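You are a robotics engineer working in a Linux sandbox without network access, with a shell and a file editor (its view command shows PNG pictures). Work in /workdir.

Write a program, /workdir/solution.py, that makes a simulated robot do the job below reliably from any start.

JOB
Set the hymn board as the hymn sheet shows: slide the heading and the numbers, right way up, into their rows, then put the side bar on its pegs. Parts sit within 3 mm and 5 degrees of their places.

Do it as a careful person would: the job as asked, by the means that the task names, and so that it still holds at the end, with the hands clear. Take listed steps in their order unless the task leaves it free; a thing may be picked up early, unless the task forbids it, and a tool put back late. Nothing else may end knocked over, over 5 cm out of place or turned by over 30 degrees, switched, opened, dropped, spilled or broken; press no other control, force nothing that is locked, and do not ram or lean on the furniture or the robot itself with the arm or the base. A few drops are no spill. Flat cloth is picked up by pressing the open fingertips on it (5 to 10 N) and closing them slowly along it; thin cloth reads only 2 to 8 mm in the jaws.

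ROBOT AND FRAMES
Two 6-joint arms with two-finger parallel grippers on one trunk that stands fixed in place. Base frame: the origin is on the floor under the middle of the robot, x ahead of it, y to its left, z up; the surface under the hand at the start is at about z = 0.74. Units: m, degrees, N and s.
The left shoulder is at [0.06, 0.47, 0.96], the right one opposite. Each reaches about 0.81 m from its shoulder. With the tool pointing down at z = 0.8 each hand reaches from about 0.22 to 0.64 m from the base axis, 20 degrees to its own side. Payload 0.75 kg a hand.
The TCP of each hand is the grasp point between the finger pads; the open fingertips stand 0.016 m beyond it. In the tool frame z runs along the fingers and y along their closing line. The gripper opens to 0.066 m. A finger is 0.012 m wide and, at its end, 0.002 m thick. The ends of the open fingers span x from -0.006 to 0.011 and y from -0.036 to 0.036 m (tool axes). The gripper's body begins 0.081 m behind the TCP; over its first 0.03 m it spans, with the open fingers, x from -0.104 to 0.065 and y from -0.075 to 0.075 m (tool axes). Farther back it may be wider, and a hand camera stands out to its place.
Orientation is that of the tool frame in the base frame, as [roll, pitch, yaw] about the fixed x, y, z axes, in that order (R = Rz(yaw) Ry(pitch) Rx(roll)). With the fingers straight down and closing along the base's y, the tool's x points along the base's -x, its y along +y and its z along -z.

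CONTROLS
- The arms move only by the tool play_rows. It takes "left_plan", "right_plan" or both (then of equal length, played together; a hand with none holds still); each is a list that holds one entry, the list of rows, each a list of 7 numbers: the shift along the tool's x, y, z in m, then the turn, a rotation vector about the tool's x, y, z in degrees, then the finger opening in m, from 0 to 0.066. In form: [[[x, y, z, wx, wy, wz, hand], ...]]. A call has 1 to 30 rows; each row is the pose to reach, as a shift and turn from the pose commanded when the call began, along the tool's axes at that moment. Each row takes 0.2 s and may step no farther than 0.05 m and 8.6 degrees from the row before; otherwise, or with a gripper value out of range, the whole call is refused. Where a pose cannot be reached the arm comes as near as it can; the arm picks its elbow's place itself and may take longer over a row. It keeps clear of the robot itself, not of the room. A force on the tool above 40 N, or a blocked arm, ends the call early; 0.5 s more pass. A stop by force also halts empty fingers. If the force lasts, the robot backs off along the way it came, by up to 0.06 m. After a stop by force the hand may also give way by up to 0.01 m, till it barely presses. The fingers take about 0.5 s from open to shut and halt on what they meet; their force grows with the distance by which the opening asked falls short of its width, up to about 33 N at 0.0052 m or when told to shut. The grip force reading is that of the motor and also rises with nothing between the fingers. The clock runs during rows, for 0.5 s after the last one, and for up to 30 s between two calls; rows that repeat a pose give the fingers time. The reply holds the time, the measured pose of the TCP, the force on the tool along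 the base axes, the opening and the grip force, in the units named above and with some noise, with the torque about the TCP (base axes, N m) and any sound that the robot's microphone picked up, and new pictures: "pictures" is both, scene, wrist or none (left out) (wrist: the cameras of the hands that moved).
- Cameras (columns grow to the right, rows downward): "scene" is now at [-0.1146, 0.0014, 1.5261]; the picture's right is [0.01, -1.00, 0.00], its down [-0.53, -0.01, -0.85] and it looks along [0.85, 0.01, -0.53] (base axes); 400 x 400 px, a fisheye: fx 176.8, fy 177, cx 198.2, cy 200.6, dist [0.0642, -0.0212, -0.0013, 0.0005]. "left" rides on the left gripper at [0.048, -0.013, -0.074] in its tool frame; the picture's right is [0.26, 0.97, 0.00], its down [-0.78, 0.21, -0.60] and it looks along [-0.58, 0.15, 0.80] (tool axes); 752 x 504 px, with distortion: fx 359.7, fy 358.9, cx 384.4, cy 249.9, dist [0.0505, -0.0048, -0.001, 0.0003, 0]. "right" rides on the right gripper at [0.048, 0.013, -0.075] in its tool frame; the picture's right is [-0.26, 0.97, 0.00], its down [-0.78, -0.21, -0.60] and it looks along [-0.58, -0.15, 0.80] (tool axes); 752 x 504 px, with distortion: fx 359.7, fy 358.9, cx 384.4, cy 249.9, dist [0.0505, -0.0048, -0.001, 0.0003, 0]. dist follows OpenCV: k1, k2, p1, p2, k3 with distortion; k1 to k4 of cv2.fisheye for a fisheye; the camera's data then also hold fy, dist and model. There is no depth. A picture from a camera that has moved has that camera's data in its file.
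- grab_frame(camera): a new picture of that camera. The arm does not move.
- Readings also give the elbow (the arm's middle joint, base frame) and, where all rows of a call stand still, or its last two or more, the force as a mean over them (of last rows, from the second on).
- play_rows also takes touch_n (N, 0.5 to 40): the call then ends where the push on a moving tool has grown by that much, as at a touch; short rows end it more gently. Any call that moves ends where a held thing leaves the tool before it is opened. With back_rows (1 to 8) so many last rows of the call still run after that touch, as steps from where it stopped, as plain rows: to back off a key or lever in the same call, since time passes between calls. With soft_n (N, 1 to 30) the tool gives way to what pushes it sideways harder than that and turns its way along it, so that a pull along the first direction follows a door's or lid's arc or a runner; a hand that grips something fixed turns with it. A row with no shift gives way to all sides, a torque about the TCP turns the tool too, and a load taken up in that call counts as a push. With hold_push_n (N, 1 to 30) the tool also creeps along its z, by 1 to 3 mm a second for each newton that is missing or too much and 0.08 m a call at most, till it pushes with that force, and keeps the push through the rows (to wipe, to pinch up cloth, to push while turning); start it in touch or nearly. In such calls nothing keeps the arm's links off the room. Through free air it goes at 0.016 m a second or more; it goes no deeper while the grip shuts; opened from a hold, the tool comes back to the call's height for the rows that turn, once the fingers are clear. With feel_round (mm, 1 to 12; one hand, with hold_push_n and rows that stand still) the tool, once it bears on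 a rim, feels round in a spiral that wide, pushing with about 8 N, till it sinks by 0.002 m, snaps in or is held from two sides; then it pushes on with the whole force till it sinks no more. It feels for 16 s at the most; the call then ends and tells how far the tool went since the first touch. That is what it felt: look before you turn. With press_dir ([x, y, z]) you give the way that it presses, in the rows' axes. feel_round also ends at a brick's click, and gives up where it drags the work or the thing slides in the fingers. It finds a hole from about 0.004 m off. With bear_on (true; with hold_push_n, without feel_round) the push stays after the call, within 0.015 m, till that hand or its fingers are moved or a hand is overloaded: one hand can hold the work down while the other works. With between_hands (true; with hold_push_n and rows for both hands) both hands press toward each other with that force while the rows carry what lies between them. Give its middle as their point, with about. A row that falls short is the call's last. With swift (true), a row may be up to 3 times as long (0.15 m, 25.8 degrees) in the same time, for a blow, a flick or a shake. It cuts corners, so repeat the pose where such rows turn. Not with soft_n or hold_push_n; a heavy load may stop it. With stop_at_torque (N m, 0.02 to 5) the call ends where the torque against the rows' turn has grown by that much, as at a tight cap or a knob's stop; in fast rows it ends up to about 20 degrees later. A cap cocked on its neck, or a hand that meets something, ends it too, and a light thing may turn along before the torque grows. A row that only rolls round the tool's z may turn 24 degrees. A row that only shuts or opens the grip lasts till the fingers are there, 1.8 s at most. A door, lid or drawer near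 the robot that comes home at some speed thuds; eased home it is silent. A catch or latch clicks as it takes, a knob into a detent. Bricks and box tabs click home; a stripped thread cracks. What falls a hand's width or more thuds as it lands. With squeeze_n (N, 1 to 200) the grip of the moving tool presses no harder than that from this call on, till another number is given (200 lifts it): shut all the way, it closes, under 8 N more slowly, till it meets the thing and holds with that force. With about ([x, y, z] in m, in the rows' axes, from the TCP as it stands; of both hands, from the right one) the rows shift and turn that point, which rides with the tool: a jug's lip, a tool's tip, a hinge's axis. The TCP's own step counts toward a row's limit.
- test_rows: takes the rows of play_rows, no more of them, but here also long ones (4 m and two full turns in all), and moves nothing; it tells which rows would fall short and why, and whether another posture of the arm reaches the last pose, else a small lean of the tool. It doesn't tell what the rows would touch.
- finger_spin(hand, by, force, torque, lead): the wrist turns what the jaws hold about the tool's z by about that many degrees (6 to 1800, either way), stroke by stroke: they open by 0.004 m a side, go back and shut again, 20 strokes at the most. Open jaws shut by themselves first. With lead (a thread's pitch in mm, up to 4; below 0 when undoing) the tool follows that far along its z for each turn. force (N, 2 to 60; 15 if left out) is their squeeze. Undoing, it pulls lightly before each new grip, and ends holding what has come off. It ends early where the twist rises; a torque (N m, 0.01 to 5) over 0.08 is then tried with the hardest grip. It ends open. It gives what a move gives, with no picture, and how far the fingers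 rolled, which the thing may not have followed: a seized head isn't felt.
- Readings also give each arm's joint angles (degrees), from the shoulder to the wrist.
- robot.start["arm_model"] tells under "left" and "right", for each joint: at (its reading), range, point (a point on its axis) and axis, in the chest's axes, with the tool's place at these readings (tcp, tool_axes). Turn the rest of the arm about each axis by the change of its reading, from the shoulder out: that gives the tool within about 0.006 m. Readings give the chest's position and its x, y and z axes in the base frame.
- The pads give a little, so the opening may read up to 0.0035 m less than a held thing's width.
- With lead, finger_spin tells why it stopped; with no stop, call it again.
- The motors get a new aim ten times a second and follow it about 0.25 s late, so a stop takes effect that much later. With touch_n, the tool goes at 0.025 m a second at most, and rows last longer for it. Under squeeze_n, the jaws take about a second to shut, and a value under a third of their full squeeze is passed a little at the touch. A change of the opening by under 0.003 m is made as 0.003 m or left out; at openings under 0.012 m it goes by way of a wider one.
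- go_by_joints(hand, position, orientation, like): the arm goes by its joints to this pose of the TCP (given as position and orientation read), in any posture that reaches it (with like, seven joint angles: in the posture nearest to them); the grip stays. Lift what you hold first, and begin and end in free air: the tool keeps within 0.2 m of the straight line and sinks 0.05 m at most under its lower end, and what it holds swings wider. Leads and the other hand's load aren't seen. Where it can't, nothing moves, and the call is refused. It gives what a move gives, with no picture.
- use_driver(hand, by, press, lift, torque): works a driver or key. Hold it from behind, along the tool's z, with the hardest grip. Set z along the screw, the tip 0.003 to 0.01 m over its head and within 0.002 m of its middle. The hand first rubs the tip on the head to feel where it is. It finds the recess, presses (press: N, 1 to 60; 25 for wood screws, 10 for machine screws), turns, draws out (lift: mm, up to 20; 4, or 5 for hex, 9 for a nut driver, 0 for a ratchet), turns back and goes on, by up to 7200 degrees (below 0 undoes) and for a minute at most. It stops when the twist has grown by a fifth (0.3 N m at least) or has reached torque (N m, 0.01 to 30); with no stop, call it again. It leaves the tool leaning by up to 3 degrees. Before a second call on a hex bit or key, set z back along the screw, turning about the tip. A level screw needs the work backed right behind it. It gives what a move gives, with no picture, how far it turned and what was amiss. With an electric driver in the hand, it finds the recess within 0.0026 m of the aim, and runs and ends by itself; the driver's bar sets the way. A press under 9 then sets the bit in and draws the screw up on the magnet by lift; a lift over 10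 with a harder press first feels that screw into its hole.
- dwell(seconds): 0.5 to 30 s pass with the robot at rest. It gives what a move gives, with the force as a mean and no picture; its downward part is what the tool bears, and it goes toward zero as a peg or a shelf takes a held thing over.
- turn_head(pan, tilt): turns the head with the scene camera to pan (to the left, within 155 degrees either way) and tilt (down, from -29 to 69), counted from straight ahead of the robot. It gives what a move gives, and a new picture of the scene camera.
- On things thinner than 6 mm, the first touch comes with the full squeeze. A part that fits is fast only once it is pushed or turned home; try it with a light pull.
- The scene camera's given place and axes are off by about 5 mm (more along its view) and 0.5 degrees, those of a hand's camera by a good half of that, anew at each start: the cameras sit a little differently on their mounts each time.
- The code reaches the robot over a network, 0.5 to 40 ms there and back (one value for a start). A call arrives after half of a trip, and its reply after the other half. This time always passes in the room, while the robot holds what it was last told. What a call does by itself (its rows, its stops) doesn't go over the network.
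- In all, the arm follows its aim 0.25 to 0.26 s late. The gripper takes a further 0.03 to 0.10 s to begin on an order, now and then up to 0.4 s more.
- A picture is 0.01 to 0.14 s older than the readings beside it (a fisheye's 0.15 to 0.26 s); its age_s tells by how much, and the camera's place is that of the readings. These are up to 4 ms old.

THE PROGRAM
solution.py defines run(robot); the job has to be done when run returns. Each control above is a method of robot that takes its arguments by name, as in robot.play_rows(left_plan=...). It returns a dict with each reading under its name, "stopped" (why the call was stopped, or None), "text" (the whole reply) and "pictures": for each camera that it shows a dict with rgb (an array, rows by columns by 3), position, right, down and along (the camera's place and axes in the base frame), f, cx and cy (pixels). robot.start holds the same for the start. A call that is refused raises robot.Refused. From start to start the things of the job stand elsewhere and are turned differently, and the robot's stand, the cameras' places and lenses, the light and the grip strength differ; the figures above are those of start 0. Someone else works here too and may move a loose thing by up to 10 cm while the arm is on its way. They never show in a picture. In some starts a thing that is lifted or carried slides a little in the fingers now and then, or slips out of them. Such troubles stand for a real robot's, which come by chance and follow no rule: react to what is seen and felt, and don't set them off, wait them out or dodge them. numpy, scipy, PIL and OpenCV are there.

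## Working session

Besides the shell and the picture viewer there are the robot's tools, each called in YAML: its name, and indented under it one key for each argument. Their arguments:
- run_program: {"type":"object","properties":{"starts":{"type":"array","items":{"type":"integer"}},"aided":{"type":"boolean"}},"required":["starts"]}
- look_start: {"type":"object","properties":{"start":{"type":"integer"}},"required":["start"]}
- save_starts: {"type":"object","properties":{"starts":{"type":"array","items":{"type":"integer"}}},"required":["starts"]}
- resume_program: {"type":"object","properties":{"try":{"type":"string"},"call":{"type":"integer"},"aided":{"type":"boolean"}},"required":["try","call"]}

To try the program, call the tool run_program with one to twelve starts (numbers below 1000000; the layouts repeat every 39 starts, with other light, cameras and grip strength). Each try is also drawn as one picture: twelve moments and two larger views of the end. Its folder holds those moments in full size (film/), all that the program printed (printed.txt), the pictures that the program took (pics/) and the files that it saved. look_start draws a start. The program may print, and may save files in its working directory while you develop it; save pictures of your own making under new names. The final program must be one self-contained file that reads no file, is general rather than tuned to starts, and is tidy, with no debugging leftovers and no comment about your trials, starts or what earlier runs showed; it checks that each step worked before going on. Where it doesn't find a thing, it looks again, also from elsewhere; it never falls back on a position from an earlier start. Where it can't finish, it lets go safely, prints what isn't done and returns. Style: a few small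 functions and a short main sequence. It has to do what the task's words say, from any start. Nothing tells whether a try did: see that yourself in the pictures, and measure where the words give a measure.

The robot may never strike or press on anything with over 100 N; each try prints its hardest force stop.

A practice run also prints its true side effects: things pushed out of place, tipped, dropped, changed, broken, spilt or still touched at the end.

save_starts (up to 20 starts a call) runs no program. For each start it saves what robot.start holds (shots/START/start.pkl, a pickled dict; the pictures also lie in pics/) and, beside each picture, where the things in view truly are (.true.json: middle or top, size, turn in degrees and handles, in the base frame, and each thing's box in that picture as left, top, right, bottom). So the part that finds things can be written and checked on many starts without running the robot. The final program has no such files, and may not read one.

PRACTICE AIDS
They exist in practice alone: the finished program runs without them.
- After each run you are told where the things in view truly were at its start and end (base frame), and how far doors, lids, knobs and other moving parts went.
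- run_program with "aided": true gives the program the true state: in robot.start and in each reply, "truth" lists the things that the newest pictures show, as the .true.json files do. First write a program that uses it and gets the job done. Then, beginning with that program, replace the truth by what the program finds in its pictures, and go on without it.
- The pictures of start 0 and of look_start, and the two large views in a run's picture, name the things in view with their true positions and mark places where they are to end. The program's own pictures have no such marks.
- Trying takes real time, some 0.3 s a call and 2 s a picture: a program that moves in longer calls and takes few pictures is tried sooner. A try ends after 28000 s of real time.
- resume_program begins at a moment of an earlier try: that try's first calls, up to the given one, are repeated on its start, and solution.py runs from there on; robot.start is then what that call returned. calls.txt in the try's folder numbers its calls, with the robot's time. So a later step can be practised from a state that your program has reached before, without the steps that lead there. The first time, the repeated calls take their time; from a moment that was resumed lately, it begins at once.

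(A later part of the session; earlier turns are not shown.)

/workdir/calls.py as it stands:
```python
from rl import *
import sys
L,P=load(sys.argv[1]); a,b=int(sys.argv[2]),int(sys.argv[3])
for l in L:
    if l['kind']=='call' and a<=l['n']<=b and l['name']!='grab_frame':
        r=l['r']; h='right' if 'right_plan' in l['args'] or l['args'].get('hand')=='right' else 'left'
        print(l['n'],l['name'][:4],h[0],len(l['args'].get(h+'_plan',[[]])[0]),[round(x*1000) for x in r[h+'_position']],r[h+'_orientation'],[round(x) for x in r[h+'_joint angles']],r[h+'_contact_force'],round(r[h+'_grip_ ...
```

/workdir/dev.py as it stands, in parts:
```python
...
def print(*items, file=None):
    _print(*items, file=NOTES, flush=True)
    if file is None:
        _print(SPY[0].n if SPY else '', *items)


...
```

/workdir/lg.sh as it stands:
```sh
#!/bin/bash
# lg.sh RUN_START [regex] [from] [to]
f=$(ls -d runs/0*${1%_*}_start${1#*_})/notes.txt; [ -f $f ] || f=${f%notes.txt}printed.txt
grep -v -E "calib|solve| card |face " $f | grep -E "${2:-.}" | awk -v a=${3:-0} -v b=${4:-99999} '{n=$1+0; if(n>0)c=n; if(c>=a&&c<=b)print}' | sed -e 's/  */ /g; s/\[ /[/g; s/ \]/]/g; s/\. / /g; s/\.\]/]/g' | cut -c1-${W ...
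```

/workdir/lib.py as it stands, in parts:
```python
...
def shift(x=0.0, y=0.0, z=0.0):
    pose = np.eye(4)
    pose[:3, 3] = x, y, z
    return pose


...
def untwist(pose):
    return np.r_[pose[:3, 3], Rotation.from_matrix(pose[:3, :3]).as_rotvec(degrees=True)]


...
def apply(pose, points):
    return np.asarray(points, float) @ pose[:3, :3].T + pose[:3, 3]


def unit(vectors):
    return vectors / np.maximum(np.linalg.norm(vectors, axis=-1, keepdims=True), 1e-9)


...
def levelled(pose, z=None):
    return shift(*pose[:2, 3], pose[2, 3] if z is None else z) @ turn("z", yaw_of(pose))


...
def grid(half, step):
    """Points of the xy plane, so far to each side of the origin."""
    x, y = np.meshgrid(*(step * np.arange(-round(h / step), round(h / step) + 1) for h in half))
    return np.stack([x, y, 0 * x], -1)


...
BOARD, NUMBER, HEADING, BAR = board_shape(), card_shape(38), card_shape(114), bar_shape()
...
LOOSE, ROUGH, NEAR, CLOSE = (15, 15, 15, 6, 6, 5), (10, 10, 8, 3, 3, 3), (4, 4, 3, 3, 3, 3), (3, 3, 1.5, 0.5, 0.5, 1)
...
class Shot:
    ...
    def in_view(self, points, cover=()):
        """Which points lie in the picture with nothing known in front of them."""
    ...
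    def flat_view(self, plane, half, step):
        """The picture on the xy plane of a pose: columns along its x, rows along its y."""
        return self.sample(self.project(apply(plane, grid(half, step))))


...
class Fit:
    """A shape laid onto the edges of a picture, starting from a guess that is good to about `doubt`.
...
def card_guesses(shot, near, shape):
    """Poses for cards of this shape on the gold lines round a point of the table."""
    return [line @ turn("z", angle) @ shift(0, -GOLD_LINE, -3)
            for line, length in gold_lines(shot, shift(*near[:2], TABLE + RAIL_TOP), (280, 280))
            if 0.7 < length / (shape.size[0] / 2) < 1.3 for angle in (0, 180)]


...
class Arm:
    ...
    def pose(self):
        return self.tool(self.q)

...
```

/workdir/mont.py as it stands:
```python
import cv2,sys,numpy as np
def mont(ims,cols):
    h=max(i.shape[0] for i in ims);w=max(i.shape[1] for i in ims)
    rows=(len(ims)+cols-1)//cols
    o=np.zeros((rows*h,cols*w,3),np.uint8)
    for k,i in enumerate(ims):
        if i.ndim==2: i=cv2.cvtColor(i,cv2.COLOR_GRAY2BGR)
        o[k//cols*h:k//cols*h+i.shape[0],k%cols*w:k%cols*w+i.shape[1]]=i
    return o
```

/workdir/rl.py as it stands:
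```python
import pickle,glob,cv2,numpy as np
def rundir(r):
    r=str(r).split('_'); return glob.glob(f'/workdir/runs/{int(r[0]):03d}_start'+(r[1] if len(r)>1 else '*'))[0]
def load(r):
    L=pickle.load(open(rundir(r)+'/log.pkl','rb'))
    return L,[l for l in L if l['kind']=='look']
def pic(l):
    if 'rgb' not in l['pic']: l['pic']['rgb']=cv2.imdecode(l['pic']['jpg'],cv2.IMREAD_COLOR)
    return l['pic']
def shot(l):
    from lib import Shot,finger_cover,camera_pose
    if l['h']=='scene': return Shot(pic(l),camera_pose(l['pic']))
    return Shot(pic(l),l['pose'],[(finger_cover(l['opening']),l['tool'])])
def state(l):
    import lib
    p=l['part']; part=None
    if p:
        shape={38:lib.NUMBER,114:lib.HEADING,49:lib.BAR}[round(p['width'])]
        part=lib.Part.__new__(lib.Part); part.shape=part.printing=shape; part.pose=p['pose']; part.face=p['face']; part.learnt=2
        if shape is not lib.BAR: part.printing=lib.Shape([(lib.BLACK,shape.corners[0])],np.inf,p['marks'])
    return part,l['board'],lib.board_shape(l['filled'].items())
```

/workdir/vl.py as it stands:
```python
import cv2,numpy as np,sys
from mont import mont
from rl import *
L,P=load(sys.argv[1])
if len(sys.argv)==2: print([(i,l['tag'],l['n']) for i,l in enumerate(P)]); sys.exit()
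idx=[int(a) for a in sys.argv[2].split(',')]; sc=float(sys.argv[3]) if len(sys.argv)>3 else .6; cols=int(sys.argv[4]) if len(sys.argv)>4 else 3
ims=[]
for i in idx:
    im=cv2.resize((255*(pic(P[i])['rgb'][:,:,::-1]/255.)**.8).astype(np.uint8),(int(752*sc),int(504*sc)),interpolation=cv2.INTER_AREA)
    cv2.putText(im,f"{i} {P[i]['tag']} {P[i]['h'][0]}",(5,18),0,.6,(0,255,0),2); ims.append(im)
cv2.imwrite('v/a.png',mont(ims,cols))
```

```bash
cd /workdir && python3 vl.py 34_81 | tr -d "'" | cut -c1-1000
```

```text
[(0, scene, 7), (1, calibrate, 9), (2, calibrate, 11), (3, calibrate, 13), (4, calibrate, 15), (5, calibrate, 17), (6, calibrate, 21), (7, calibrate, 25), (8, calibrate, 27), (9, calibrate, 29), (10, calibrate, 31), (11, calibrate, 33), (12, calibrate, 37), (13, view, 41), (14, view, 44), (15, view, 47), (16, view, 50), (17, view, 53), (18, view, 55), (19, view, 64), (20, view, 67), (21, view, 69), (22, observe, 73), (23, view, 96), (24, view, 99), (25, observe, 103), (26, view, 126), (27, view, 129), (28, observe, 133), (29, view, 156), (30, view, 159), (31, observe, 163), (32, view, 186), (33, view, 189), (34, observe, 193), (35, view, 216), (36, view, 219), (37, observe, 221), (38, observe, 239), (39, observe, 241), (40, observe, 246), (41, observe, 250), (42, observe, 252), (43, observe, 259), (44, observe, 261), (45, observe, 268), (46, observe, 270), (47, observe, 275), (48, observe, 277), (49, observe, 281), (50, observe, 285), (51, observe, 287), (52, observe, 294), (53, observ
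```

```bash
cd /workdir && python3 calls.py 34_81 51 57; python3 vl.py 34_81 0,14,16,20,21,22 0.7 3
```

```text
51 play r 30 [450, -97, 938] [176.4, 13.1, -148.4] [43, 30, 0, 72, 1, 65, 11] [8.8, 7.7, 0.7] 66.0 
52 play r 14 [445, -66, 931] [174.4, 42.7, 172.0] [58, 29, 0, 84, -47, 52, 89] [-3.8, -6.8, 0.6] 66.0 
54 play r 4 [442, -126, 930] [174.6, 42.4, 172.0] [54, 20, 0, 98, -50, 46, 92] [5.7, 7.6, -1.3] 66.0 
56 play r 30 [441, -372, 890] [-172.1, -0.1, 28.4] [10, 16, 0, 103, 8, 64, 158] [8.0, 2.3, -1.8] 66.0 
57 play r 16 [456, -435, 880] [-158.9, -10.2, -7.6] [-5, 11, 0, 116, 29, 46, 161] [2.6, 0.1, 3.7] 65.6 stopped in row 15 (right hand): the force on the tool passed its limit at 49 N (the readin
```

View /workdir/v/a.png

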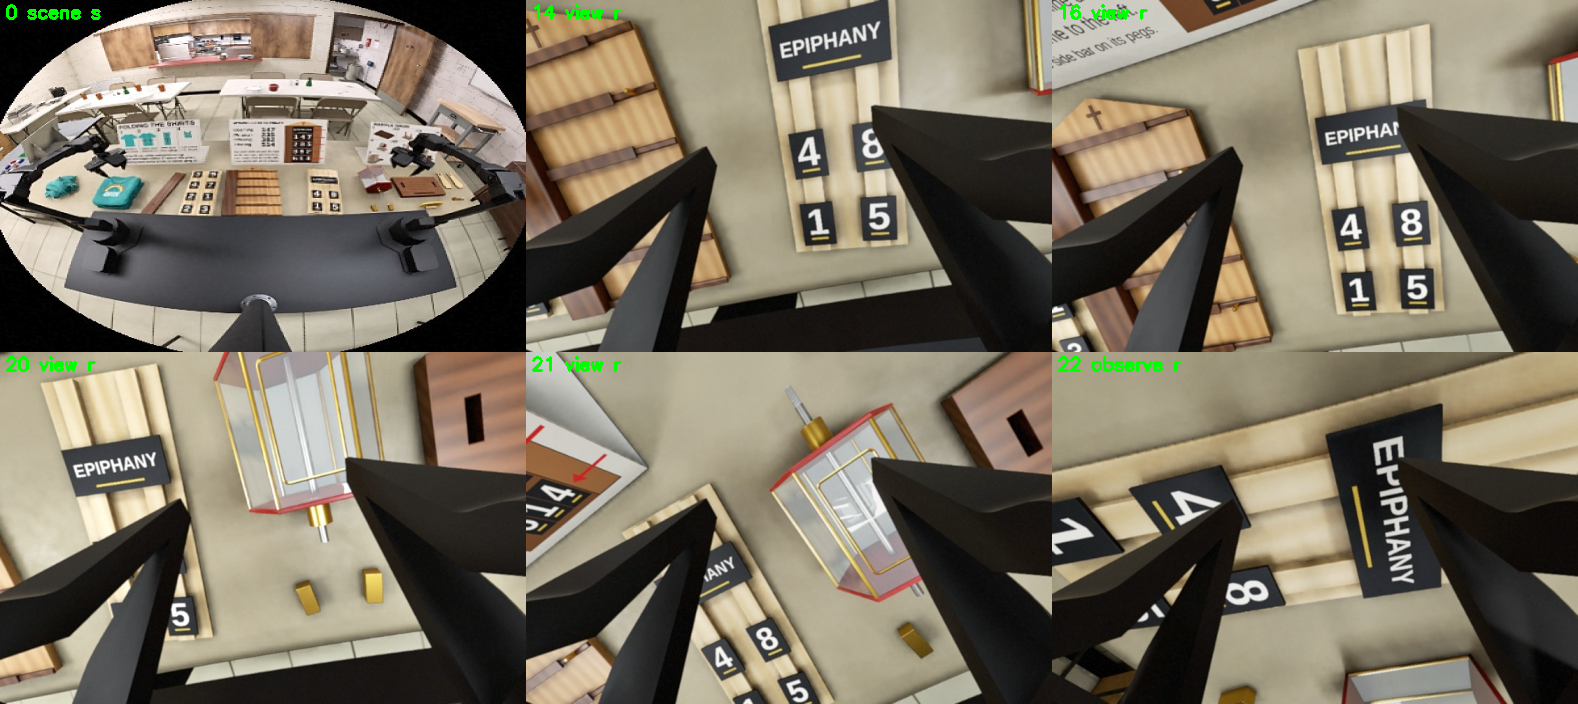

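```bash
cd /workdir && grep " card " runs/034_start81/notes.txt | sed 's/  */ /g'; for d in runs/03[234]*; do echo -n "$(basename $d) $(grep -c ' card 38' $d/notes.txt)/$(grep -c ' card 114' $d/notes.txt); "; done; cat > t41.py <<'EOF'
from rl import *
from lib import *
import lib,glob,sys
lib.note=lambda *a:0
np.set_printoptions(suppress=True,precision=2,linewidth=200)
good=[]
for d in sorted(glob.glob('runs/03[34]*')):
    name=str(int(d.split('/')[1][:3]))+'_'+d.split('start')[1]
    L,P=load(name)
    last=max(int(l.split()[0].split('/')[1]) for l in open(d+'/notes.txt') if ' card ' in l and '/' in l.split()[0])
    for i,l in enumerate(P[:last+1]):
        if l['tag']!='view': continue
        s=shot(l); ray=s.pose[:3,:3]@unit(np.array([0,-.2,1])); near=s.pose[:3,3]+280*ray
        for shape in (HEADING,NUMBER):
            for g in card_guesses(s,near,shape):
                f=Fit(s,shape,g,LOOSE,8)
                face=grid(shape.size[:2]/2-4,2).reshape(-1,3)+[0,0,3]
                vis=s.in_view(apply(f.pose,face)).mean()
                if f.share>0.7 and vis>(0.97 if shape is NUMBER else .8):
                    v=s.flat_view(f.pose@shift(0,4,3),(shape.size[0]/2-3,19),1.0).min(-1)
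                    e=untwist(levelled(f.pose,0)@np.eye(4)); tilt=np.degrees(np.arccos(f.pose[2,2]))
                    row=[f.share,f.count,f.pose[2,3],tilt,np.percentile(v,25),np.percentile(v,98)]
                    if shape is HEADING: print(name,i,f.pose[:2,3].round(),np.array(row))
                    else: good.append(row)
good=np.array(good); print(good.min(0),good.max(0), (good[:,4]/good[:,5]).max())
EOF
python3 t41.py
```

```text
41/13 card 38.00 [246.8 192.6 751.9 0.8 -1.3 -88.4]
41/13 card 38.00 [329.9 194.4 753. 0.5 -0.7 -86.4]
41/13 card 38.00 [412.5 195.9 753.5 0.1 -0.3 -90. ]
41/13 card 38.00 [495.7 196.9 752.5 0.4 -0.8 -90.1]
41/13 card 38.00 [245.3 261.1 750.9 0.5 -0.7 -91. ]
41/13 card 38.00 [328.7 262.9 752.6 1. -0.7 -89.1]
41/13 card 38.00 [411.2 264.4 753. -0.4 -1.3 -89.6]
44/14 card 114.00 [ 410.8 -422.7 743.9 18.6 -0.7 2.2]
44/14 card 114.00 [ 458.2 -263.5 751.9 -1.1 -0.1 -94.4]
44/14 card 38.00 [ 265.8 -280.1 750.1 -0. 0. -97.4]
44/14 card 38.00 [ 354.7 -219.6 751.2 0.1 0.5 -93.8]
44/14 card 38.00 [ 272.4 -211.9 751.1 0.6 -0. -95.5]
47/15 card 38.00 [493.3 264.1 753.1 -0.3 -1.4 -88. ]
50/16 card 38.00 [ 348.2 -287. 751.2 0.6 0.1 -94.5]
032_start0 12/1; 032_start17 12/1; 032_start2 12/1; 032_start5 12/1; 032_start7 13/1; 032_start9 12/1; 033_start2 12/1; 033_start44 12/1; 033_start47 12/1; 033_start48 12/1; 033_start53 12/1; 033_start69 12/1; 034_start79 12/1; 034_start81 12/2; 034_start82 12/1; 034_start84 12/1; 034_start85 12/1; 034_start88 13/1; 034_start89 12/1; 034_start90 12/1; 034_start91 12/1; 034_start93 12/1; 034_start94 12/1; 034_start96 12/1; 33_2 14 [ 578. -301.] [  0.99 344.   753.4    1.02  29.4  208.83]
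33_44 14 [ 621. -126.] [  0.99 319.   751.84   0.92  28.27 241.68]
33_47 14 [ 503. -293.] [  1.   346.   751.91   1.21  43.98 248.48]
33_48 14 [ 621. -195.] [  0.99 344.   753.46   1.    31.13 224.24]
33_53 14 [ 610. -101.] [  0.99 338.   752.19   1.01  19.19 207.7 ]
33_69 13 [ 646. -158.] [  0.96 247.   752.74   0.92  24.3  220.08]
34_79 14 [ 493. -229.] [  1.   346.   752.97   1.16  63.79 251.9 ]
34_81 14 [ 408. -423.] [  0.71 168.   742.91  18.43  55.97 146.4 ]
34_81 14 [ 458. -264.] [  0.99 324.   751.89   1.06  35.74 225.63]
34_82 14 [ 495. -181.] [  0.99 344.   753.43   0.96  31.09 216.55]
34_84 14 [537. -75.] [  0.98 306.   751.67   0.97  42.96 218.86]
34_85 14 [505. -88.] [  0.99 341.   751.09   1.31  22.65 182.46]
34_88 14 [ 544. -193.] [  0.99 319.   752.43   0.89  24.9  208.06]
34_88 16 [ 544. -194.] [  1.   342.   752.97   0.3   17.78 202.12]
34_89 16 [ 602. -313.] [  1.   345.   752.66   1.43  29.56 220.16]
34_90 14 [ 539. -280.] [  0.99 315.   752.46   1.03  63.04 252.75]
34_90 16 [ 539. -280.] [  1.   342.   752.31   0.26  49.77 250.38]
34_91 14 [ 662. -267.] [  0.99 281.   753.73   1.09  43.21 252.69]
34_93 14 [ 471. -281.] [  0.97 337.   752.97   0.76  26.41 223.58]
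34_94 11 [ 609. -152.] [  0.97 336.   753.16   0.96  34.79 246.32]
34_96 14 [ 531. -171.] [  0.97 285.   753.71   0.72  52.32 246.93]
[  0.73 123.   747.24   0.04  12.06 140.04] [  1.   168.   755.05   6.83  80.25 254.59] 0.3572263266657645
```

```bash
cd /workdir && grep " card 38" runs/034_start88/notes.txt | sed 's/  */ /g' | tail -6; sed -i 's/if shape is HEADING: print(name,i,f.pose\[:2,3\].round(),np.array(row))/if shape is NUMBER and (f.share<.88 or tilt>3.5): print(name,i,f.pose[:2,3].round(),np.array(row))/' t41.py; python3 t41.py
```

```text
47/15 card 38.00 [425.9 211.7 752. 1.1 -0.4 -87.9]
47/15 card 38.00 [590.8 209.7 752. -0.5 -1.5 -91.9]
47/15 card 38.00 [591.6 278. 751.7 -0.4 -1. -89.7]
50/16 card 38.00 [ 375.5 -284.5 753.6 0.7 -0.1 -74.1]
50/16 card 38.00 [ 453.6 -259. 753.7 0.9 -0.1 -71.2]
50/16 card 38.00 [ 397.5 -204.5 747. -6.1 -2.8 106.8]
34_88 16 [ 398. -205.] [  0.73 123.   747.89   6.83  50.03 140.04]
[  0.71 135.   742.91   0.04  12.06 146.4 ] [  1.   346.   755.05  18.43  80.25 254.59] 0.3822920586147629
```

```bash
cd /workdir && W=140 ./lg.sh 34_81 "." 735 971 | grep -v -E " board |trouble" | cut -c1-140 | head -50; python3 calls.py 34_81 745 760 | cut -c1-130
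```

```text
735/150 find [588 429 740 0 0 0]
737/151 find [588 429 740 0 0 0]
739/152 find [388.3 388 740 0 0 75] 0.81 326 [356.8 383.4 742 -0.7 -0 76.5]
741/153 find [391.1 33.2 740 0 0 -87.4] 0.74 621 [389.1 31.7 739.5 0.1 -0.7 -87.5]
741/153 carry 49.00 3.85 left [-90 -4 -0] [0 18.92] [10 -112.7 16.5 0 0 0]
744/154 part 0.97 0.98 221 [-354 -17.6 6.1 -0.2 0.3 -15.8] [-1.06 -0.95 -0.92 -0.61 -0.42 0.18] [-0 0.04 0 -0.01 0.01 0]
747/154 at True [-0.5 0.5 0.2 0.1 0.3 -0.1]
748/154 shut 48.40 [-0.4 0.6 0.2 0.2 0.2 -0]
750/155 part 0.92 0.94 191 [-354.8 -18.4 38.6 -0.1 0.4 -15.7] [0.12 -0.31 -0.5 0.5 -0.19 -0.05] [0.02 -0.04 0.02 0.01 -0.1 -0]
trying again: the left arm did not get where it was sent
763/156 find [356.2 384.6 741 0 0 -103.3] 0.87 285 [380.8 377.8 742.6 0.3 0.8 -104.1]
765/157 find [389.1 31.7 740 0 0 -87.5] 0.72 592 [389.1 31.8 739.3 0.2 -0.8 -87.5]
765/157 carry 49.00 3.85 left [-90 -4 -0] [0 18.92] [10 -112.7 16.5 0 0 0]
768/158 part 0.94 0.95 214 [-345.8 5.6 6.4 -0.2 0.3 -16.4] [0.52 -0.86 -1.4 -0.17 -1.21 0.19] [0.01 -0.03 0.01 0 -0.04 -0]
772/158 at True [0.1 0.3 -1 0 0.2 -0.2]
773/158 shut 48.40 [-0.1 0.1 -1.2 0 0.2 -0.2]
775/159 part 0.94 0.94 192 [-346.4 3.5 39.5 0 0.6 -16.4] [0.19 -0.55 -0.62 0.53 0.04 -0.09] [0 -0.03 -0 0.01 -0 -0]
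trying again: the left arm did not get where it was sent
788/160 find [379.9 377.5 741.2 0 0 -103.9] 0.89 296 [399.9 371.5 742.6 -0.7 -0.4 75.1]
790/161 find [389.1 31.8 740 0 0 -87.5] 0.75 619 [389.4 31.8 739.5 0.1 -0.7 -87.5]
790/161 carry 49.00 3.85 left [-90 -4 -0] [0 18.92] [10 -112.7 16.5 0 0 0]
793/162 part 0.94 0.94 211 [-338.9 23.9 6.1 -0.2 0.3 -17.2] [0.36 -1.17 -1.27 -0.5 -0.76 0.17] [0 -0.02 -0 0.01 -0.02 -0]
796/162 at True [0.4 1.3 0.3 0.3 0.1 -0.1]
797/162 shut 48.40 [0.3 1.3 0.3 0.3 0.1 -0.2]
799/163 part 0.93 0.92 189 [-338.3 23.2 39.3 -0 0.4 -17.6] [0.73 -0.05 -0.79 0.26 0.02 -0.24] [-0.01 0.05 -0.01 -0 0.04 -0]
trying again: the left arm did not get where it was sent
812/164 find [398.7 371.4 741.3 0 0 -104.8] 0.90 300 [419 364.7 742.8 -0.5 -0.6 74]
814/165 find [389.4 31.8 740 0 0 -87.5] 0.74 612 [389.2 31.8 739.4 0.2 -0.7 -87.5]
814/165 carry 49.00 3.85 left [-90 -4 -0] [0 18.92] [10 -112.7 16.5 0 0 0]
817/166 part 0.05 0.37 77 [-317.8 41.2 6.5 2.5 2.6 -18.5] [13.75 1.55 -0.44 2.34 1.34 -0.04] [-14.54 -1.64 0.77 -0.34 -2.63 -0.07]
trying again: a part is not where it was
822/167 find [419 364.7 742.8 0 0 -106] 0.84 243 [382.2 423.1 741.6 -0.9 -0.2 73.7]
824/168 find [389.2 31.8 740 0 0 -87.5] 0.73 606 [389.3 32 739.4 0.1 -0.7 -87.5]
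824/168 carry 49.00 3.85 left [-90 -4 -0] [0 18.92] [10 -112.7 16.5 0 0 0]
827/169 part 0.93 0.94 212 [-391.7 10.6 6.5 -0.2 0.3 -18.5] [-0.91 0.6 -0.51 -0.67 -0.52 0.31] [0.02 -0.09 0.07 -0 -0.08 -0]
830/169 at True [0.1 -0.8 -0.2 -0 -0.1 -0.2]
831/169 shut 48.80 [0.3 0.9 -0.7 -0 -0.2 -0.2]
833/170 part 0.91 0.92 187 [-390.8 9.9 39.9 -0.1 0.3 -18.6] [0.91 0.17 -0.28 0.42 -0 -0.15] [-0 -0.09 -0 0.02 0.02 -0]
trying again: the left arm did not get where it was sent
846/171 find [383 423.8 741.1 0 0 -106] 0.80 296 [404.8 415.9 742.4 -0.7 0.8 73.1]
848/172 find [389.3 32 740 0 0 -87.5] 0.73 601 [389.3 32.1 739.4 0.1 -0.7 -87.5]
848/172 carry 49.00 3.85 left [-90 -4 -0] [0 18.92] [10 -112.7 16.5 0 0 0]
851/173 part 0.98 0.99 223 [-382.5 31.5 6.8 -0.2 0.3 -19.1] [0.34 -0.46 -1.05 -0.51 0.47 0.23] [0 0.01 -0 -0 -0.01 0]
855/173 at True [-0.4 -1 -0.9 -0.1 0.2 -0.4]
856/173 shut 48.80 [-0.5 -1.2 -0.7 -0.2 0.2 -0.4]
858/174 part 0.89 0.89 184 [-382.4 30 40 -0.1 0.4 -19.2] [-0.03 -0.32 -0.56 0.11 0.11 -0] [-0 -0.01 0 -0 0.01 -0]
trying again: the left arm did not get where it was sent
871/175 find [404.3 415.7 741.3 0 0 -106.7] 0.82 297 [421.4 409.8 742.1 0.7 -0.6 -107.9]
873/176 find [389.3 32.1 740 0 0 -87.5] 0.74 611 [389.3 31.7 739.4 0.1 -0.7 -87.5]
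873/176 carry 49.00 3.85 left [-90 -4 -0] [0 18.92] [10 -112.7 16.5 0 0 0]
745 play l 4 [381, 376, 796] [-179.1, -1.0, 164.4] [16, 18, 0, 123, 1, 40, -1] [2.2, -0.5, 1.4] 63.2 
746 play l 7 [379, 376, 764] [-178.9, -1.9, 164.4] [16, 23, 0, 123, 2, 36, -2] [-3.9, 1.1, 3.1] 63.2 
747 play l 3 [380, 376, 763] [-178.9, -1.6, 164.4] [16, 23, 0, 123, 2, 35, -2] [-1.5, -0.4, 3.4] 63.2 
748 play l 4 [380, 376, 763] [-178.8, -1.5, 164.5] [16, 23, 0, 123, 2, 35, -2] [-1.0, -0.2, 3.4] 48.4 
749 play l 4 [380, 377, 796] [-179.0, -1.9, 164.5] [16, 18, 0, 123, 2, 41, -1] [-0.5, 0.1, -7.4] 48.4 
751 play l 20 [327, 28, 799] [-177.3, -2.4, 175.9] [58, 43, 0, 75, 4, 61, 51] [9.1, 4.6, 0.9] 53.6 
752 go_b l 0 [327, 29, 800] [-177.4, -2.3, 176.0] [57, 43, 0, 75, 4, 61, 52] [0.6, 0.5, -2.1] 48.8 
753 play l 4 [323, 26, 799] [-177.4, -2.7, 178.7] [58, 43, 0, 75, 4, 62, 55] [1.5, 11.7, -0.1] 48.8 
754 go_b l 0 [324, 26, 800] [-177.4, -2.5, 178.9] [58, 43, 0, 75, 4, 61, 55] [2.3, -2.7, -2.1] 48.8 
755 play l 4 [323, 25, 800] [-177.3, -2.4, 178.8] [58, 43, 0, 75, 4, 61, 55] [3.2, -4.9, -1.6] 48.8 
756 play l 19 [381, 376, 789] [-178.7, -1.3, 164.2] [16, 19, 0, 123, 2, 40, -2] [0.7, -0.1, 1.3] 48.8 
757 play l 10 [382, 376, 766] [-178.7, -1.2, 164.2] [16, 23, 0, 123, 2, 35, -2] [-0.4, 0.8, 10.7] 48.8 
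758 play l 4 [381, 376, 764] [-178.7, -1.4, 164.2] [16, 23, 0, 123, 2, 35, -2] [1.0, -0.2, 3.1] 55.6 
759 play l 5 [381, 376, 796] [-178.8, -1.4, 164.3] [16, 18, 0, 123, 2, 41, -2] [0.8, -0.3, -4.7] 55.6 
760 play l 4 [381, 376, 797] [-178.7, -1.2, 164.4] [16, 18, 0, 123, 2, 41, -2] [3.5, -1.2, -4.5] 65.6 
```

```bash
cd /workdir && W=130 ./lg.sh 34_94 "carry|trying| at |shut|twins|SET|draw|miss|shift" 45 140; echo ...; W=130 ./lg.sh 34_94 "carry|trying| at |shut|twins|SET|draw|miss|shift|part" 655 870 | cut -c1-120
```

```text
56/15 carry 38.00 1.65 left [90 -26 -0] [-0 -7.64] [81 39.8 10.5 0 0 0]
65/16 at True [0.5 -0.3 -0 0.1 -0.1 0.4]
66/16 shut 0.00 [2.7 1.1 3.3 0.5 -0.5 0.2]
trying again: the fingers missed the part
74/18 twins 0.61 [513.4 -97.4 750.4 2.1 0.3 -102.4] 0.98 [430 -92.2 750.2 -2.1 -8 -103.3]
74/18 carry 38.00 5.17 right [180 -31 -0] [8.43 -0] [38 -51.7 16.5 0 0 0]
81/19 at True [-0.2 -0.3 0.2 0 0 0.2]
82/19 shut 51.60 [0.8 1.2 -0.4 0 0 -0.1]
trying again: the part has turned between the fingers
99/23 twins 0.61 [513.8 -97.3 749.8 3.3 -2.2 -102.9] 0.98 [431.1 -92.2 749.7 -1.9 -1.7 -103.3]
99/23 carry 38.00 2.79 left [90 -31 -0] [-0 -8.43] [81 39.8 10.5 0 0 0]
117/24 at False [-0.2 0.5 2.8 0.5 -0.2 -0.4]
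118/24 shut 13.80 [-4.3 4.3 3.1 0.6 -0.2 0.3]
trying again: the fingers missed the part
126/26 twins 0.99 [430.6 -99.9 748.9 -0.8 2.5 -104] 0.59 [513.7 -97.7 750.5 2.5 -2.8 -102.6]
126/26 carry 38.00 6.18 right [180 -26 -0] [7.64 -0] [38 -51.7 16.5 0 0 0]
133/27 at True [0.3 0.5 -0.9 0 -0.2 -0.1]
134/27 shut 51.30 [1.1 0.5 -1.7 0 -0.3 -0.1]
...
660/147 part 0.65 0.98 560 [39 100.8 11.7 -0.8 0.1 -0.3] [-0.09 -0.03 -0.29 -0.8 0.1 -0.27] [-1.79 0.49 2.24 1.39 -5.48 
662/148 part 0.61 0.97 484 [38.9 100.8 11.4 -0.4 0.4 -0.3] [-0.05 0.05 -0.3 0.43 0.26 -0.04] [-0.38 1.14 3.51 0.44 -4.01
669/149 part 0.47 0.34 197 [5.7 100.3 10.5 -2.5 0.9 -0.4] [9.82 -0.5 -1.45 -2.49 0.94 -0.4] [-10.33 -0.14 -0.51 3.33 -0.
trying again: a part is not where it was
673/151 twins 0.98 [509.8 80.5 750.2 -1.1 -1 -88.9]
675/152 part 0.83 0.98 786 [33.2 100.4 11.4 -0.5 0.1 -0.2] [0.21 -0.34 1.37 0.32 0.36 0.1] [-0.25 0.13 0.49 0.37 -0.06 -
677/153 part 0.85 0.98 482 [32.9 100.4 11.4 -0.1 0.3 -0.2] [-0.32 0 0.03 0.39 0.17 -0.03] [0.14 0.01 0.34 0.26 -0.07 0.0
684/154 part 0.69 0.98 517 [-0.6 101.2 11.7 -0.2 -0.1 -0] [1.88 0.37 -0.33 -0.2 -0.13 -0.01] [0.18 0 -1.02 0.2 -0.42 -0.
684/154 SET 100.80 56.37
696/157 shift [148.86 6.27 0.2] 4.71 left [-8 42.1 25.8 180 -20 90] [543.4 123.9 765.6 180 -20 1.1]
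710/160 part 0.61 1.00 214 [38 40.3 11.6 0.3 -0 0] [0.42 0.48 -0.44 0.27 -0.04 0.02] [-0.41 0.19 2.11 -0.12 -0.22 -0.04]
710/160 SET 39.80 57.01
710/160 shift [86.9 10.47 0.96] 2.10 left [-8 -78.2 26.3 180 -10 90] [482.7 124.3 765.3 180 -10 1.1]
723/163 part 0.63 1.00 270 [37.8 -82 11.6 -0.8 1.4 0] [0.19 0.22 -0.44 -0.79 1.37 0.01] [-0.73 0.45 2.98 0.58 -1.17 -0.0
723/163 SET -82.20 56.83
723/163 carry 49.00 3.24 left [90 -20 -0] [-0 -21.67] [84.5 -21.2 8 0 0 0]
727/164 part 0.10 0.19 43 [-386 14.9 7.3 0.5 -0.9 -1.4] [-5.12 -0.03 0.39 -0.01 -0.59 0.24] [3.42 -0.02 -0.31 -0.12 0.38
trying again: a part is not where it was
735/166 carry 49.00 2.58 left [90 -20 -0] [-0 -21.67] [84.5 -21.2 8 0 0 0]
739/167 part 1.00 1.00 236 [-450.7 -4.6 7.9 0.6 0.8 -1.2] [-1.37 -0.77 0.25 0.18 -0.13 0.05] [-0 0 0 -0 0 -0]
trying again: the left arm did not get where it was sent
752/169 carry 49.00 2.41 left [90 -20 -0] [-0 -21.67] [84.5 -21.2 8 0 0 0]
756/170 part 0.99 0.99 232 [-451 -4.2 7.8 0.7 0.8 -1.2] [-1.33 -0.89 -0.17 0.12 0.91 0.11] [-0 0.02 0 -0 0.01 -0]
771/170 at False [6 6.5 6.9 1.3 0.6 -1.4]
772/170 shut 0.00 [2.5 5.6 7.4 1.2 0.2 0.1]
trying again: the fingers missed the part
781/172 carry 49.00 2.44 left [90 -20 -0] [-0 -21.67] [84.5 -21.2 8 0 0 0]
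785/173 part 0.99 1.00 228 [-461.4 -3.7 7.7 0.6 0.4 -1.9] [-0.9 -1.25 -0.59 -0.15 -0.57 0.05] [-0.05 0.05 0.11 0.05 0.2 
trying again: the left arm did not get where it was sent
798/175 carry 49.00 2.22 left [90 -20 -0] [-0 -21.67] [84.5 -21.2 8 0 0 0]
802/176 part 0.98 0.98 225 [-462.3 -3.3 8.6 0.6 0.7 -1.8] [-0.97 -0.82 -0.23 0.09 0.47 0.11] [-0.01 0.01 0.01 0.01 0.03 
805/176 at False [8.5 6 7.3 0.9 0.3 -1.5]
806/176 shut 0.00 [0.8 5.8 7.6 1.1 0.4 -0.1]
trying again: the fingers missed the part
815/178 carry 49.00 2.14 left [90 -20 -0] [-0 -21.67] [84.5 -21.2 8 0 0 0]
819/179 part 1.00 1.00 229 [-474.5 -1.8 8.1 0.6 0.6 -0.8] [-1.3 -0.96 -0.79 -0.08 0.94 0.07] [0.03 -0.03 -0.07 -0.03 -0.
836/179 at False [3 5.4 7.5 1.1 0.7 -1.4]
837/179 shut 0.00 [-0 5.5 7.6 1.1 0.3 -0.1]
trying again: the fingers missed the part
846/181 carry 49.00 2.13 left [90 -20 -0] [-0 -21.67] [84.5 -21.2 8 0 0 0]
850/182 part 0.99 1.00 237 [-493.7 -2.9 8.8 0.6 0.8 0.9] [-1.15 -0.97 -0.26 0 0.6 0.06] [-0.01 0.01 0.06 0.02 0.04 -0]
855/182 at True [-0.9 0 -0.5 0.2 0 0.2]
856/182 shut 48.60 [-0.3 0.2 -0.1 0.1 -0.2 0.2]
858/183 part 0.98 0.99 138 [-493.6 -3.9 42.1 0.4 1.2 1] [-0.32 -0.67 -0.28 -0.35 0.36 -0.11] [-0.02 0.03 0.03 -0.01 0.09
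862/184 part 0.96 0.96 135 [14 -22.2 55.5 -0 -0.2 0.4] [0.02 0.17 0.23 -0.07 0.33 0.07] [0.02 -0.03 -0.03 -0 -0.1 -0.01]
```

```bash
cd /workdir && python3 vl.py 34_94 16,18,164,165,170,182 0.7 3; python3 calls.py 34_94 736 745 | cut -c1-130;  W=150 ./lg.sh 34_94 "." 56 90; grep -E "solve|^[0-9/]+ board \[" runs/034_start94/notes.txt | sed 's/  */ /g' | cut -c1-200 | tail -8
```

```text
736 play l 30 [545, 263, 927] [179.5, -4.6, 104.8] [25, 40, 0, 56, -4, 87, -50] [14.2, -6.6, -0.2] 65.9 
737 play l 30 [542, 498, 889] [-178.4, -11.1, -61.2] [-7, 26, 0, 87, 11, 62, 107] [9.8, 1.3, -1.6] 65.9 
738 play l 24 [542, 560, 798] [-177.1, -20.4, -9.6] [-13, 30, 0, 103, 11, 27, 150] [-0.1, 0.0, 6.4] 65.6 
740 play l 4 [542, 560, 796] [-177.1, -20.3, -9.6] [-13, 30, 0, 103, 11, 27, 150] [1.6, -1.5, 3.4] 62.6 
741 play l 7 [547, 553, 773] [-176.9, -21.5, -10.5] [-12, 34, 0, 103, 13, 23, 147] [-6.9, -4.9, 12.3] 61.8 
742 go_b l 0 [548, 552, 774] [-177.1, -21.8, -10.4] [-12, 34, 0, 103, 14, 23, 146] [6.3, 0.0, 1.5] 62.4 
743 play l 4 [547, 552, 772] [-176.8, -21.5, -11.6] [-12, 34, 0, 103, 14, 23, 145] [-0.4, -3.4, 7.5] 62.4 
744 go_b l 0 [547, 551, 772] [-176.9, -21.6, -11.5] [-12, 34, 0, 103, 14, 23, 145] [3.5, -0.1, 1.4] 62.4 
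745 play l 5 [548, 551, 805] [-176.6, -22.1, -11.5] [-12, 30, 0, 103, 12, 26, 148] [4.3, 0.9, -4.5] 62.9 
56/15 find [482.4 120.6 740 0 0 -89] 0.85 668 [490.7 119.7 739.9 -0.1 -0.5 -87.6]
56/15 carry 38.00 1.65 left [90 -26 -0] [-0 -7.64] [81 39.8 10.5 0 0 0]
58/16 part 1.00 0.89 197 [189.7 -68.5 10.3 0.1 0.3 -17] [0.84 -4.06 -0.75 -0.75 -0.75 -0.32] [-0.26 -0.08 0.34 0.15 -0.3 0.25]
65/16 at True [0.5 -0.3 -0 0.1 -0.1 0.4]
66/16 shut 0.00 [2.7 1.1 3.3 0.5 -0.5 0.2]
trying again: the fingers missed the part
66/16 trouble
71/17 find [490.7 119.7 740 0 0 -87.6] 0.84 682 [490.3 119.6 740 -0.1 -0.6 -87.6]
74/18 twins 0.61 [513.4 -97.4 750.4 2.1 0.3 -102.4] 0.98 [430 -92.2 750.2 -2.1 -8 -103.3]
74/18 carry 38.00 5.17 right [180 -31 -0] [8.43 -0] [38 -51.7 16.5 0 0 0]
78/19 part 0.37 0.67 150 [210 -69 6.6 -1.8 -0.6 -14.1] [0.61 0.35 -1.57 0.47 6.82 1.8] [-1.03 -0.18 -1.6 -0.77 -3.4 -0.46]
81/19 at True [-0.2 -0.3 0.2 0 0 0.2]
82/19 shut 51.60 [0.8 1.2 -0.4 0 0 -0.1]
84/20 part 0.57 0.73 163 [210 -66.7 42.4 1.8 11.6 -15] [-0.47 1.41 1.83 3.34 12.14 -1.17] [-0.14 -1.22 -3.8 -1.2 -7.27 -1.34]
86/21 board 0.71 144 [492.9 121 739.9 0.1 -0.2 -87.6] [-1.24 2.61 -0.11 0.2 0.38 0.05]
86/21 part 0.80 0.99 220 [56.1 -72.2 39.7 -2.7 7.4 -1.8] [-0.61 0.17 -0.09 -2.18 7.92 -1.74] [0.07 0.2 -0.06 1.1 -0.59 0.34]
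trying again: the part has turned between the fingers
89/21 trouble
13/3 solve [-0. 0.15 -0.04 0.75 0.16 5.13 -0.08 -0. 0.06 0.01 0.15 0.11 0.61 -0.31 0.03 -1.11] 3.42
15/4 solve [-0. 0.14 -0. 0.8 0.12 5.12 -0.12 -0.03 0.09 0.01 0.14 0.12 0.6 0.27 0.08 0.03] 3.42
17/5 solve [ 0. 0.2 -0.14 0.85 0.15 5.42 -0.23 -0.1 0.13 0.05 0.12 0.18 0.75 1.12 0.21 0.13] 3.61
21/6 solve [-0. 0.27 -0.3 0.78 0.31 5.65 -0.26 -0.2 0.08 -0.02 0.14 0.21 0.17 -0.49 0.35 -0.13] 4.43
25/7 solve [ -0. -0.03 0.04 2.83 1.38 0.24 0. 0. -0. 0.03 -0. 0. 2.08 -12.55 -0.02 -1.22] 1.89
28/8 solve [ 0. 0.05 -0.16 2.42 1.79 2.32 0.06 0.06 0.05 -0.05 -0.06 -0.04 3.47 2.63 0.03 -1.9 ] 1.61
31/9 solve [ 0. -0.07 0.09 2.03 1.9 3.48 0.16 -0.05 -0.04 -0.06 0.12 0.04 3.5 0.23 0.08 -0.7 ] 2.32
31/9 board [557. 117.4 740. 0. 0. -88.9] [11.2 -9.2 0. 0. 0. -0.3]
```

View /workdir/v/a.png

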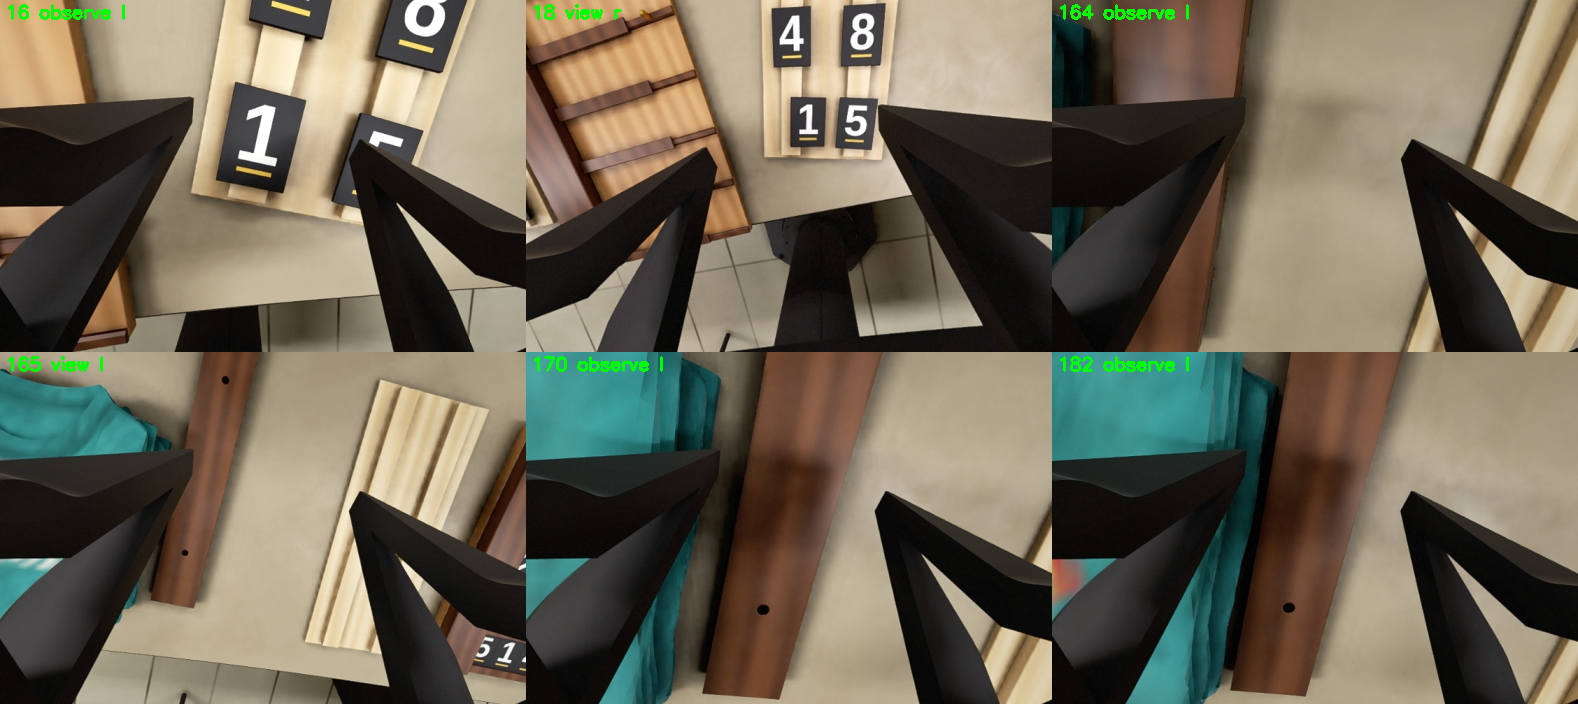

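```bash
cd /workdir && W=125 ./lg.sh 34_96 "carry|trying| at |shut|SET|miss|part" 190 206;  W=125 ./lg.sh 34_96 "carry|trying|shut|part" 270 286; W=125 ./lg.sh 34_96 "carry|trying|shut|part" 585 600; W=125 ./lg.sh 34_96 "carry|trying|shut|SET|miss|aim" 660 970
```

```text
191/48 part 0.68 0.97 209 [37.2 40.3 11.3 -0.5 -0.5 0] [2.94 0.47 -0.68 -0.49 -0.5 0.04] [0.2 0.55 1.5 0.68 1.9 -0.07]
191/48 SET 39.80 56.20
191/48 carry 38.00 0.39 left [90 -12 -0] [-0 -5.32] [81 -21.2 10.5 0 0 0]
194/49 part 0.99 0.95 255 [-246.9 90.4 13.5 -0.4 1 -7.8] [-3.2 0.02 -1.06 -0.96 0.99 -0.16] [0.05 0.12 0.33 0.67 -0.98 0.35]
197/49 at True [-0.2 0.3 -1 -0.1 -0.2 -0.2]
198/49 shut 37.40 [-0 -0.1 -1.1 -0.2 -0.2 -0.4]
200/50 part 0.83 0.94 255 [-248 89.2 47.3 0.4 -0.4 -7.5] [0.05 -0.35 0.42 0.11 -0.49 0.07] [-0.05 -0.02 -0.18 0 0.37 -0.1]
202/51 part 0.73 0.95 258 [84.7 -16.9 31.7 -0.3 0 0.3] [0.36 0.16 -0.1 0.07 -0.14 -0] [-0.14 0.09 0.65 0.17 2.33 -0.16]
trying again: the part has turned between the fingers
271/67 part 0.85 0.97 266 [23.6 -20.8 11.5 0.1 0.4 -0.1] [-0.86 0.38 -0.52 0.14 0.4 -0.07] [0.23 0.46 1.23 0.54 1.9 -0.19]
271/67 carry 38.00 0.31 left [90 -12 -0] [-0 -5.32] [81 -21.2 10.5 0 0 0]
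274/68 part 1.00 0.94 259 [-155.8 241.7 13.8 0.5 -0.6 -8.5] [-2.19 -2.63 -1.19 0.72 0.43 0.19] [0.11 0.18 0.19 -0.29 0.12 0.0
278/68 shut 37.70 [0.9 -1.3 -1.5 -0.3 0 -0.1]
280/69 part 0.83 0.95 263 [-155.8 241.2 47 -0.3 -0.5 -8.6] [0.64 0.41 -0.21 -0.51 -0.25 0.01] [-0.06 0.08 0.21 0.87 0.25 -0.0
282/70 part 0.77 0.96 265 [83.6 -16.9 32.2 0.9 0.1 0.8] [0.32 0.29 0.4 1.13 0.14 -0.02] [-0.02 0.06 -0.02 -0.33 0.35 -0.2]
trying again: the part has turned between the fingers
593/141 part 0.94 0.94 189 [85.4 -27.2 11.5 0.9 -0.2 -0.1] [-0.12 -0.34 0.28 0.17 -0.12 -0.03] [-0 -0.09 0 0.01 -0.01 -0]
596/142 part 0.90 0.90 180 [8.3 -20.8 53.8 0.5 -0.2 -0.1] [-0.06 0.37 0.29 0.93 -0.35 0.07] [0 0.01 0 -0 -0.01 -0]
trying again: the part has turned between the fingers
667/157 SET -21.20 56.10
690/162 SET -21.20 56.07
713/167 SET -21.20 56.02
713/167 carry 49.00 4.20 left [-90 -4 -0] [0 18.92] [35 -112.7 16.5 0 0 0]
720/168 shut 48.60 [-0.2 -0 -0.7 -0.2 0.1 -0.1]
725/170 aim False [-1.3 10.7 7.2 0.7 -0.7 -0]
728/171 aim False [-3.3 11.5 2.9 0.5 -0.3 2]
731/172 aim False [-6.4 13.3 2.8 0.6 -0.1 -0.3]
754/173 aim False [-4.2 9.2 0.4 0.5 0.2 0.2]
757/174 aim False [-4.3 12.3 2.7 0.7 -0 1.8]
780/175 aim False [-3.9 7.6 0.3 0.6 -0.2 0]
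791/176 aim False [-6.8 10.8 0.4 0.5 0.2 1.6]
trying again: the part does not go in
803/178 carry 49.00 4.18 left [-90 -4 -0] [0 18.92] [35 -112.7 16.5 0 0 0]
813/179 shut 48.60 [0.2 -0.2 -0.1 0 -0.1 0.3]
820/181 aim False [-4.5 9.8 6.2 0.8 -0.1 0]
823/182 aim False [-8.3 19.1 4.7 0.7 -0.1 1.5]
846/183 aim False [-4 9.1 0.5 0.3 -0.3 0.7]
869/184 aim False [-3.2 8.1 1.3 0.3 0.2 0.8]
872/185 aim False [-4.3 11.6 2.8 0.6 0 1]
895/186 aim False [-3.5 7.7 0.6 0.3 0.1 0.8]
899/187 aim False [-5.8 10.8 -0.8 0.6 0.5 2.2]
trying again: the part does not go in
911/189 carry 49.00 4.08 left [-90 12 -0] [0 15.94] [84.5 -21.2 8 0 0 0]
918/190 shut 48.60 [-1.4 -0.3 -0.7 -0.6 0.3 0.4]
926/192 aim True [0.2 -0.2 0.9 -0 -0.1 0.1]
930/193 miss [1.69 0.93 13.77]
945/194 aim True [0.2 0.4 1.2 0.2 -0.1 0.2]
949/195 miss [0.5 0.1 3]
963/199 SET bar [82.7 -21.5 10.3 0.9 1.2 0.1]
```

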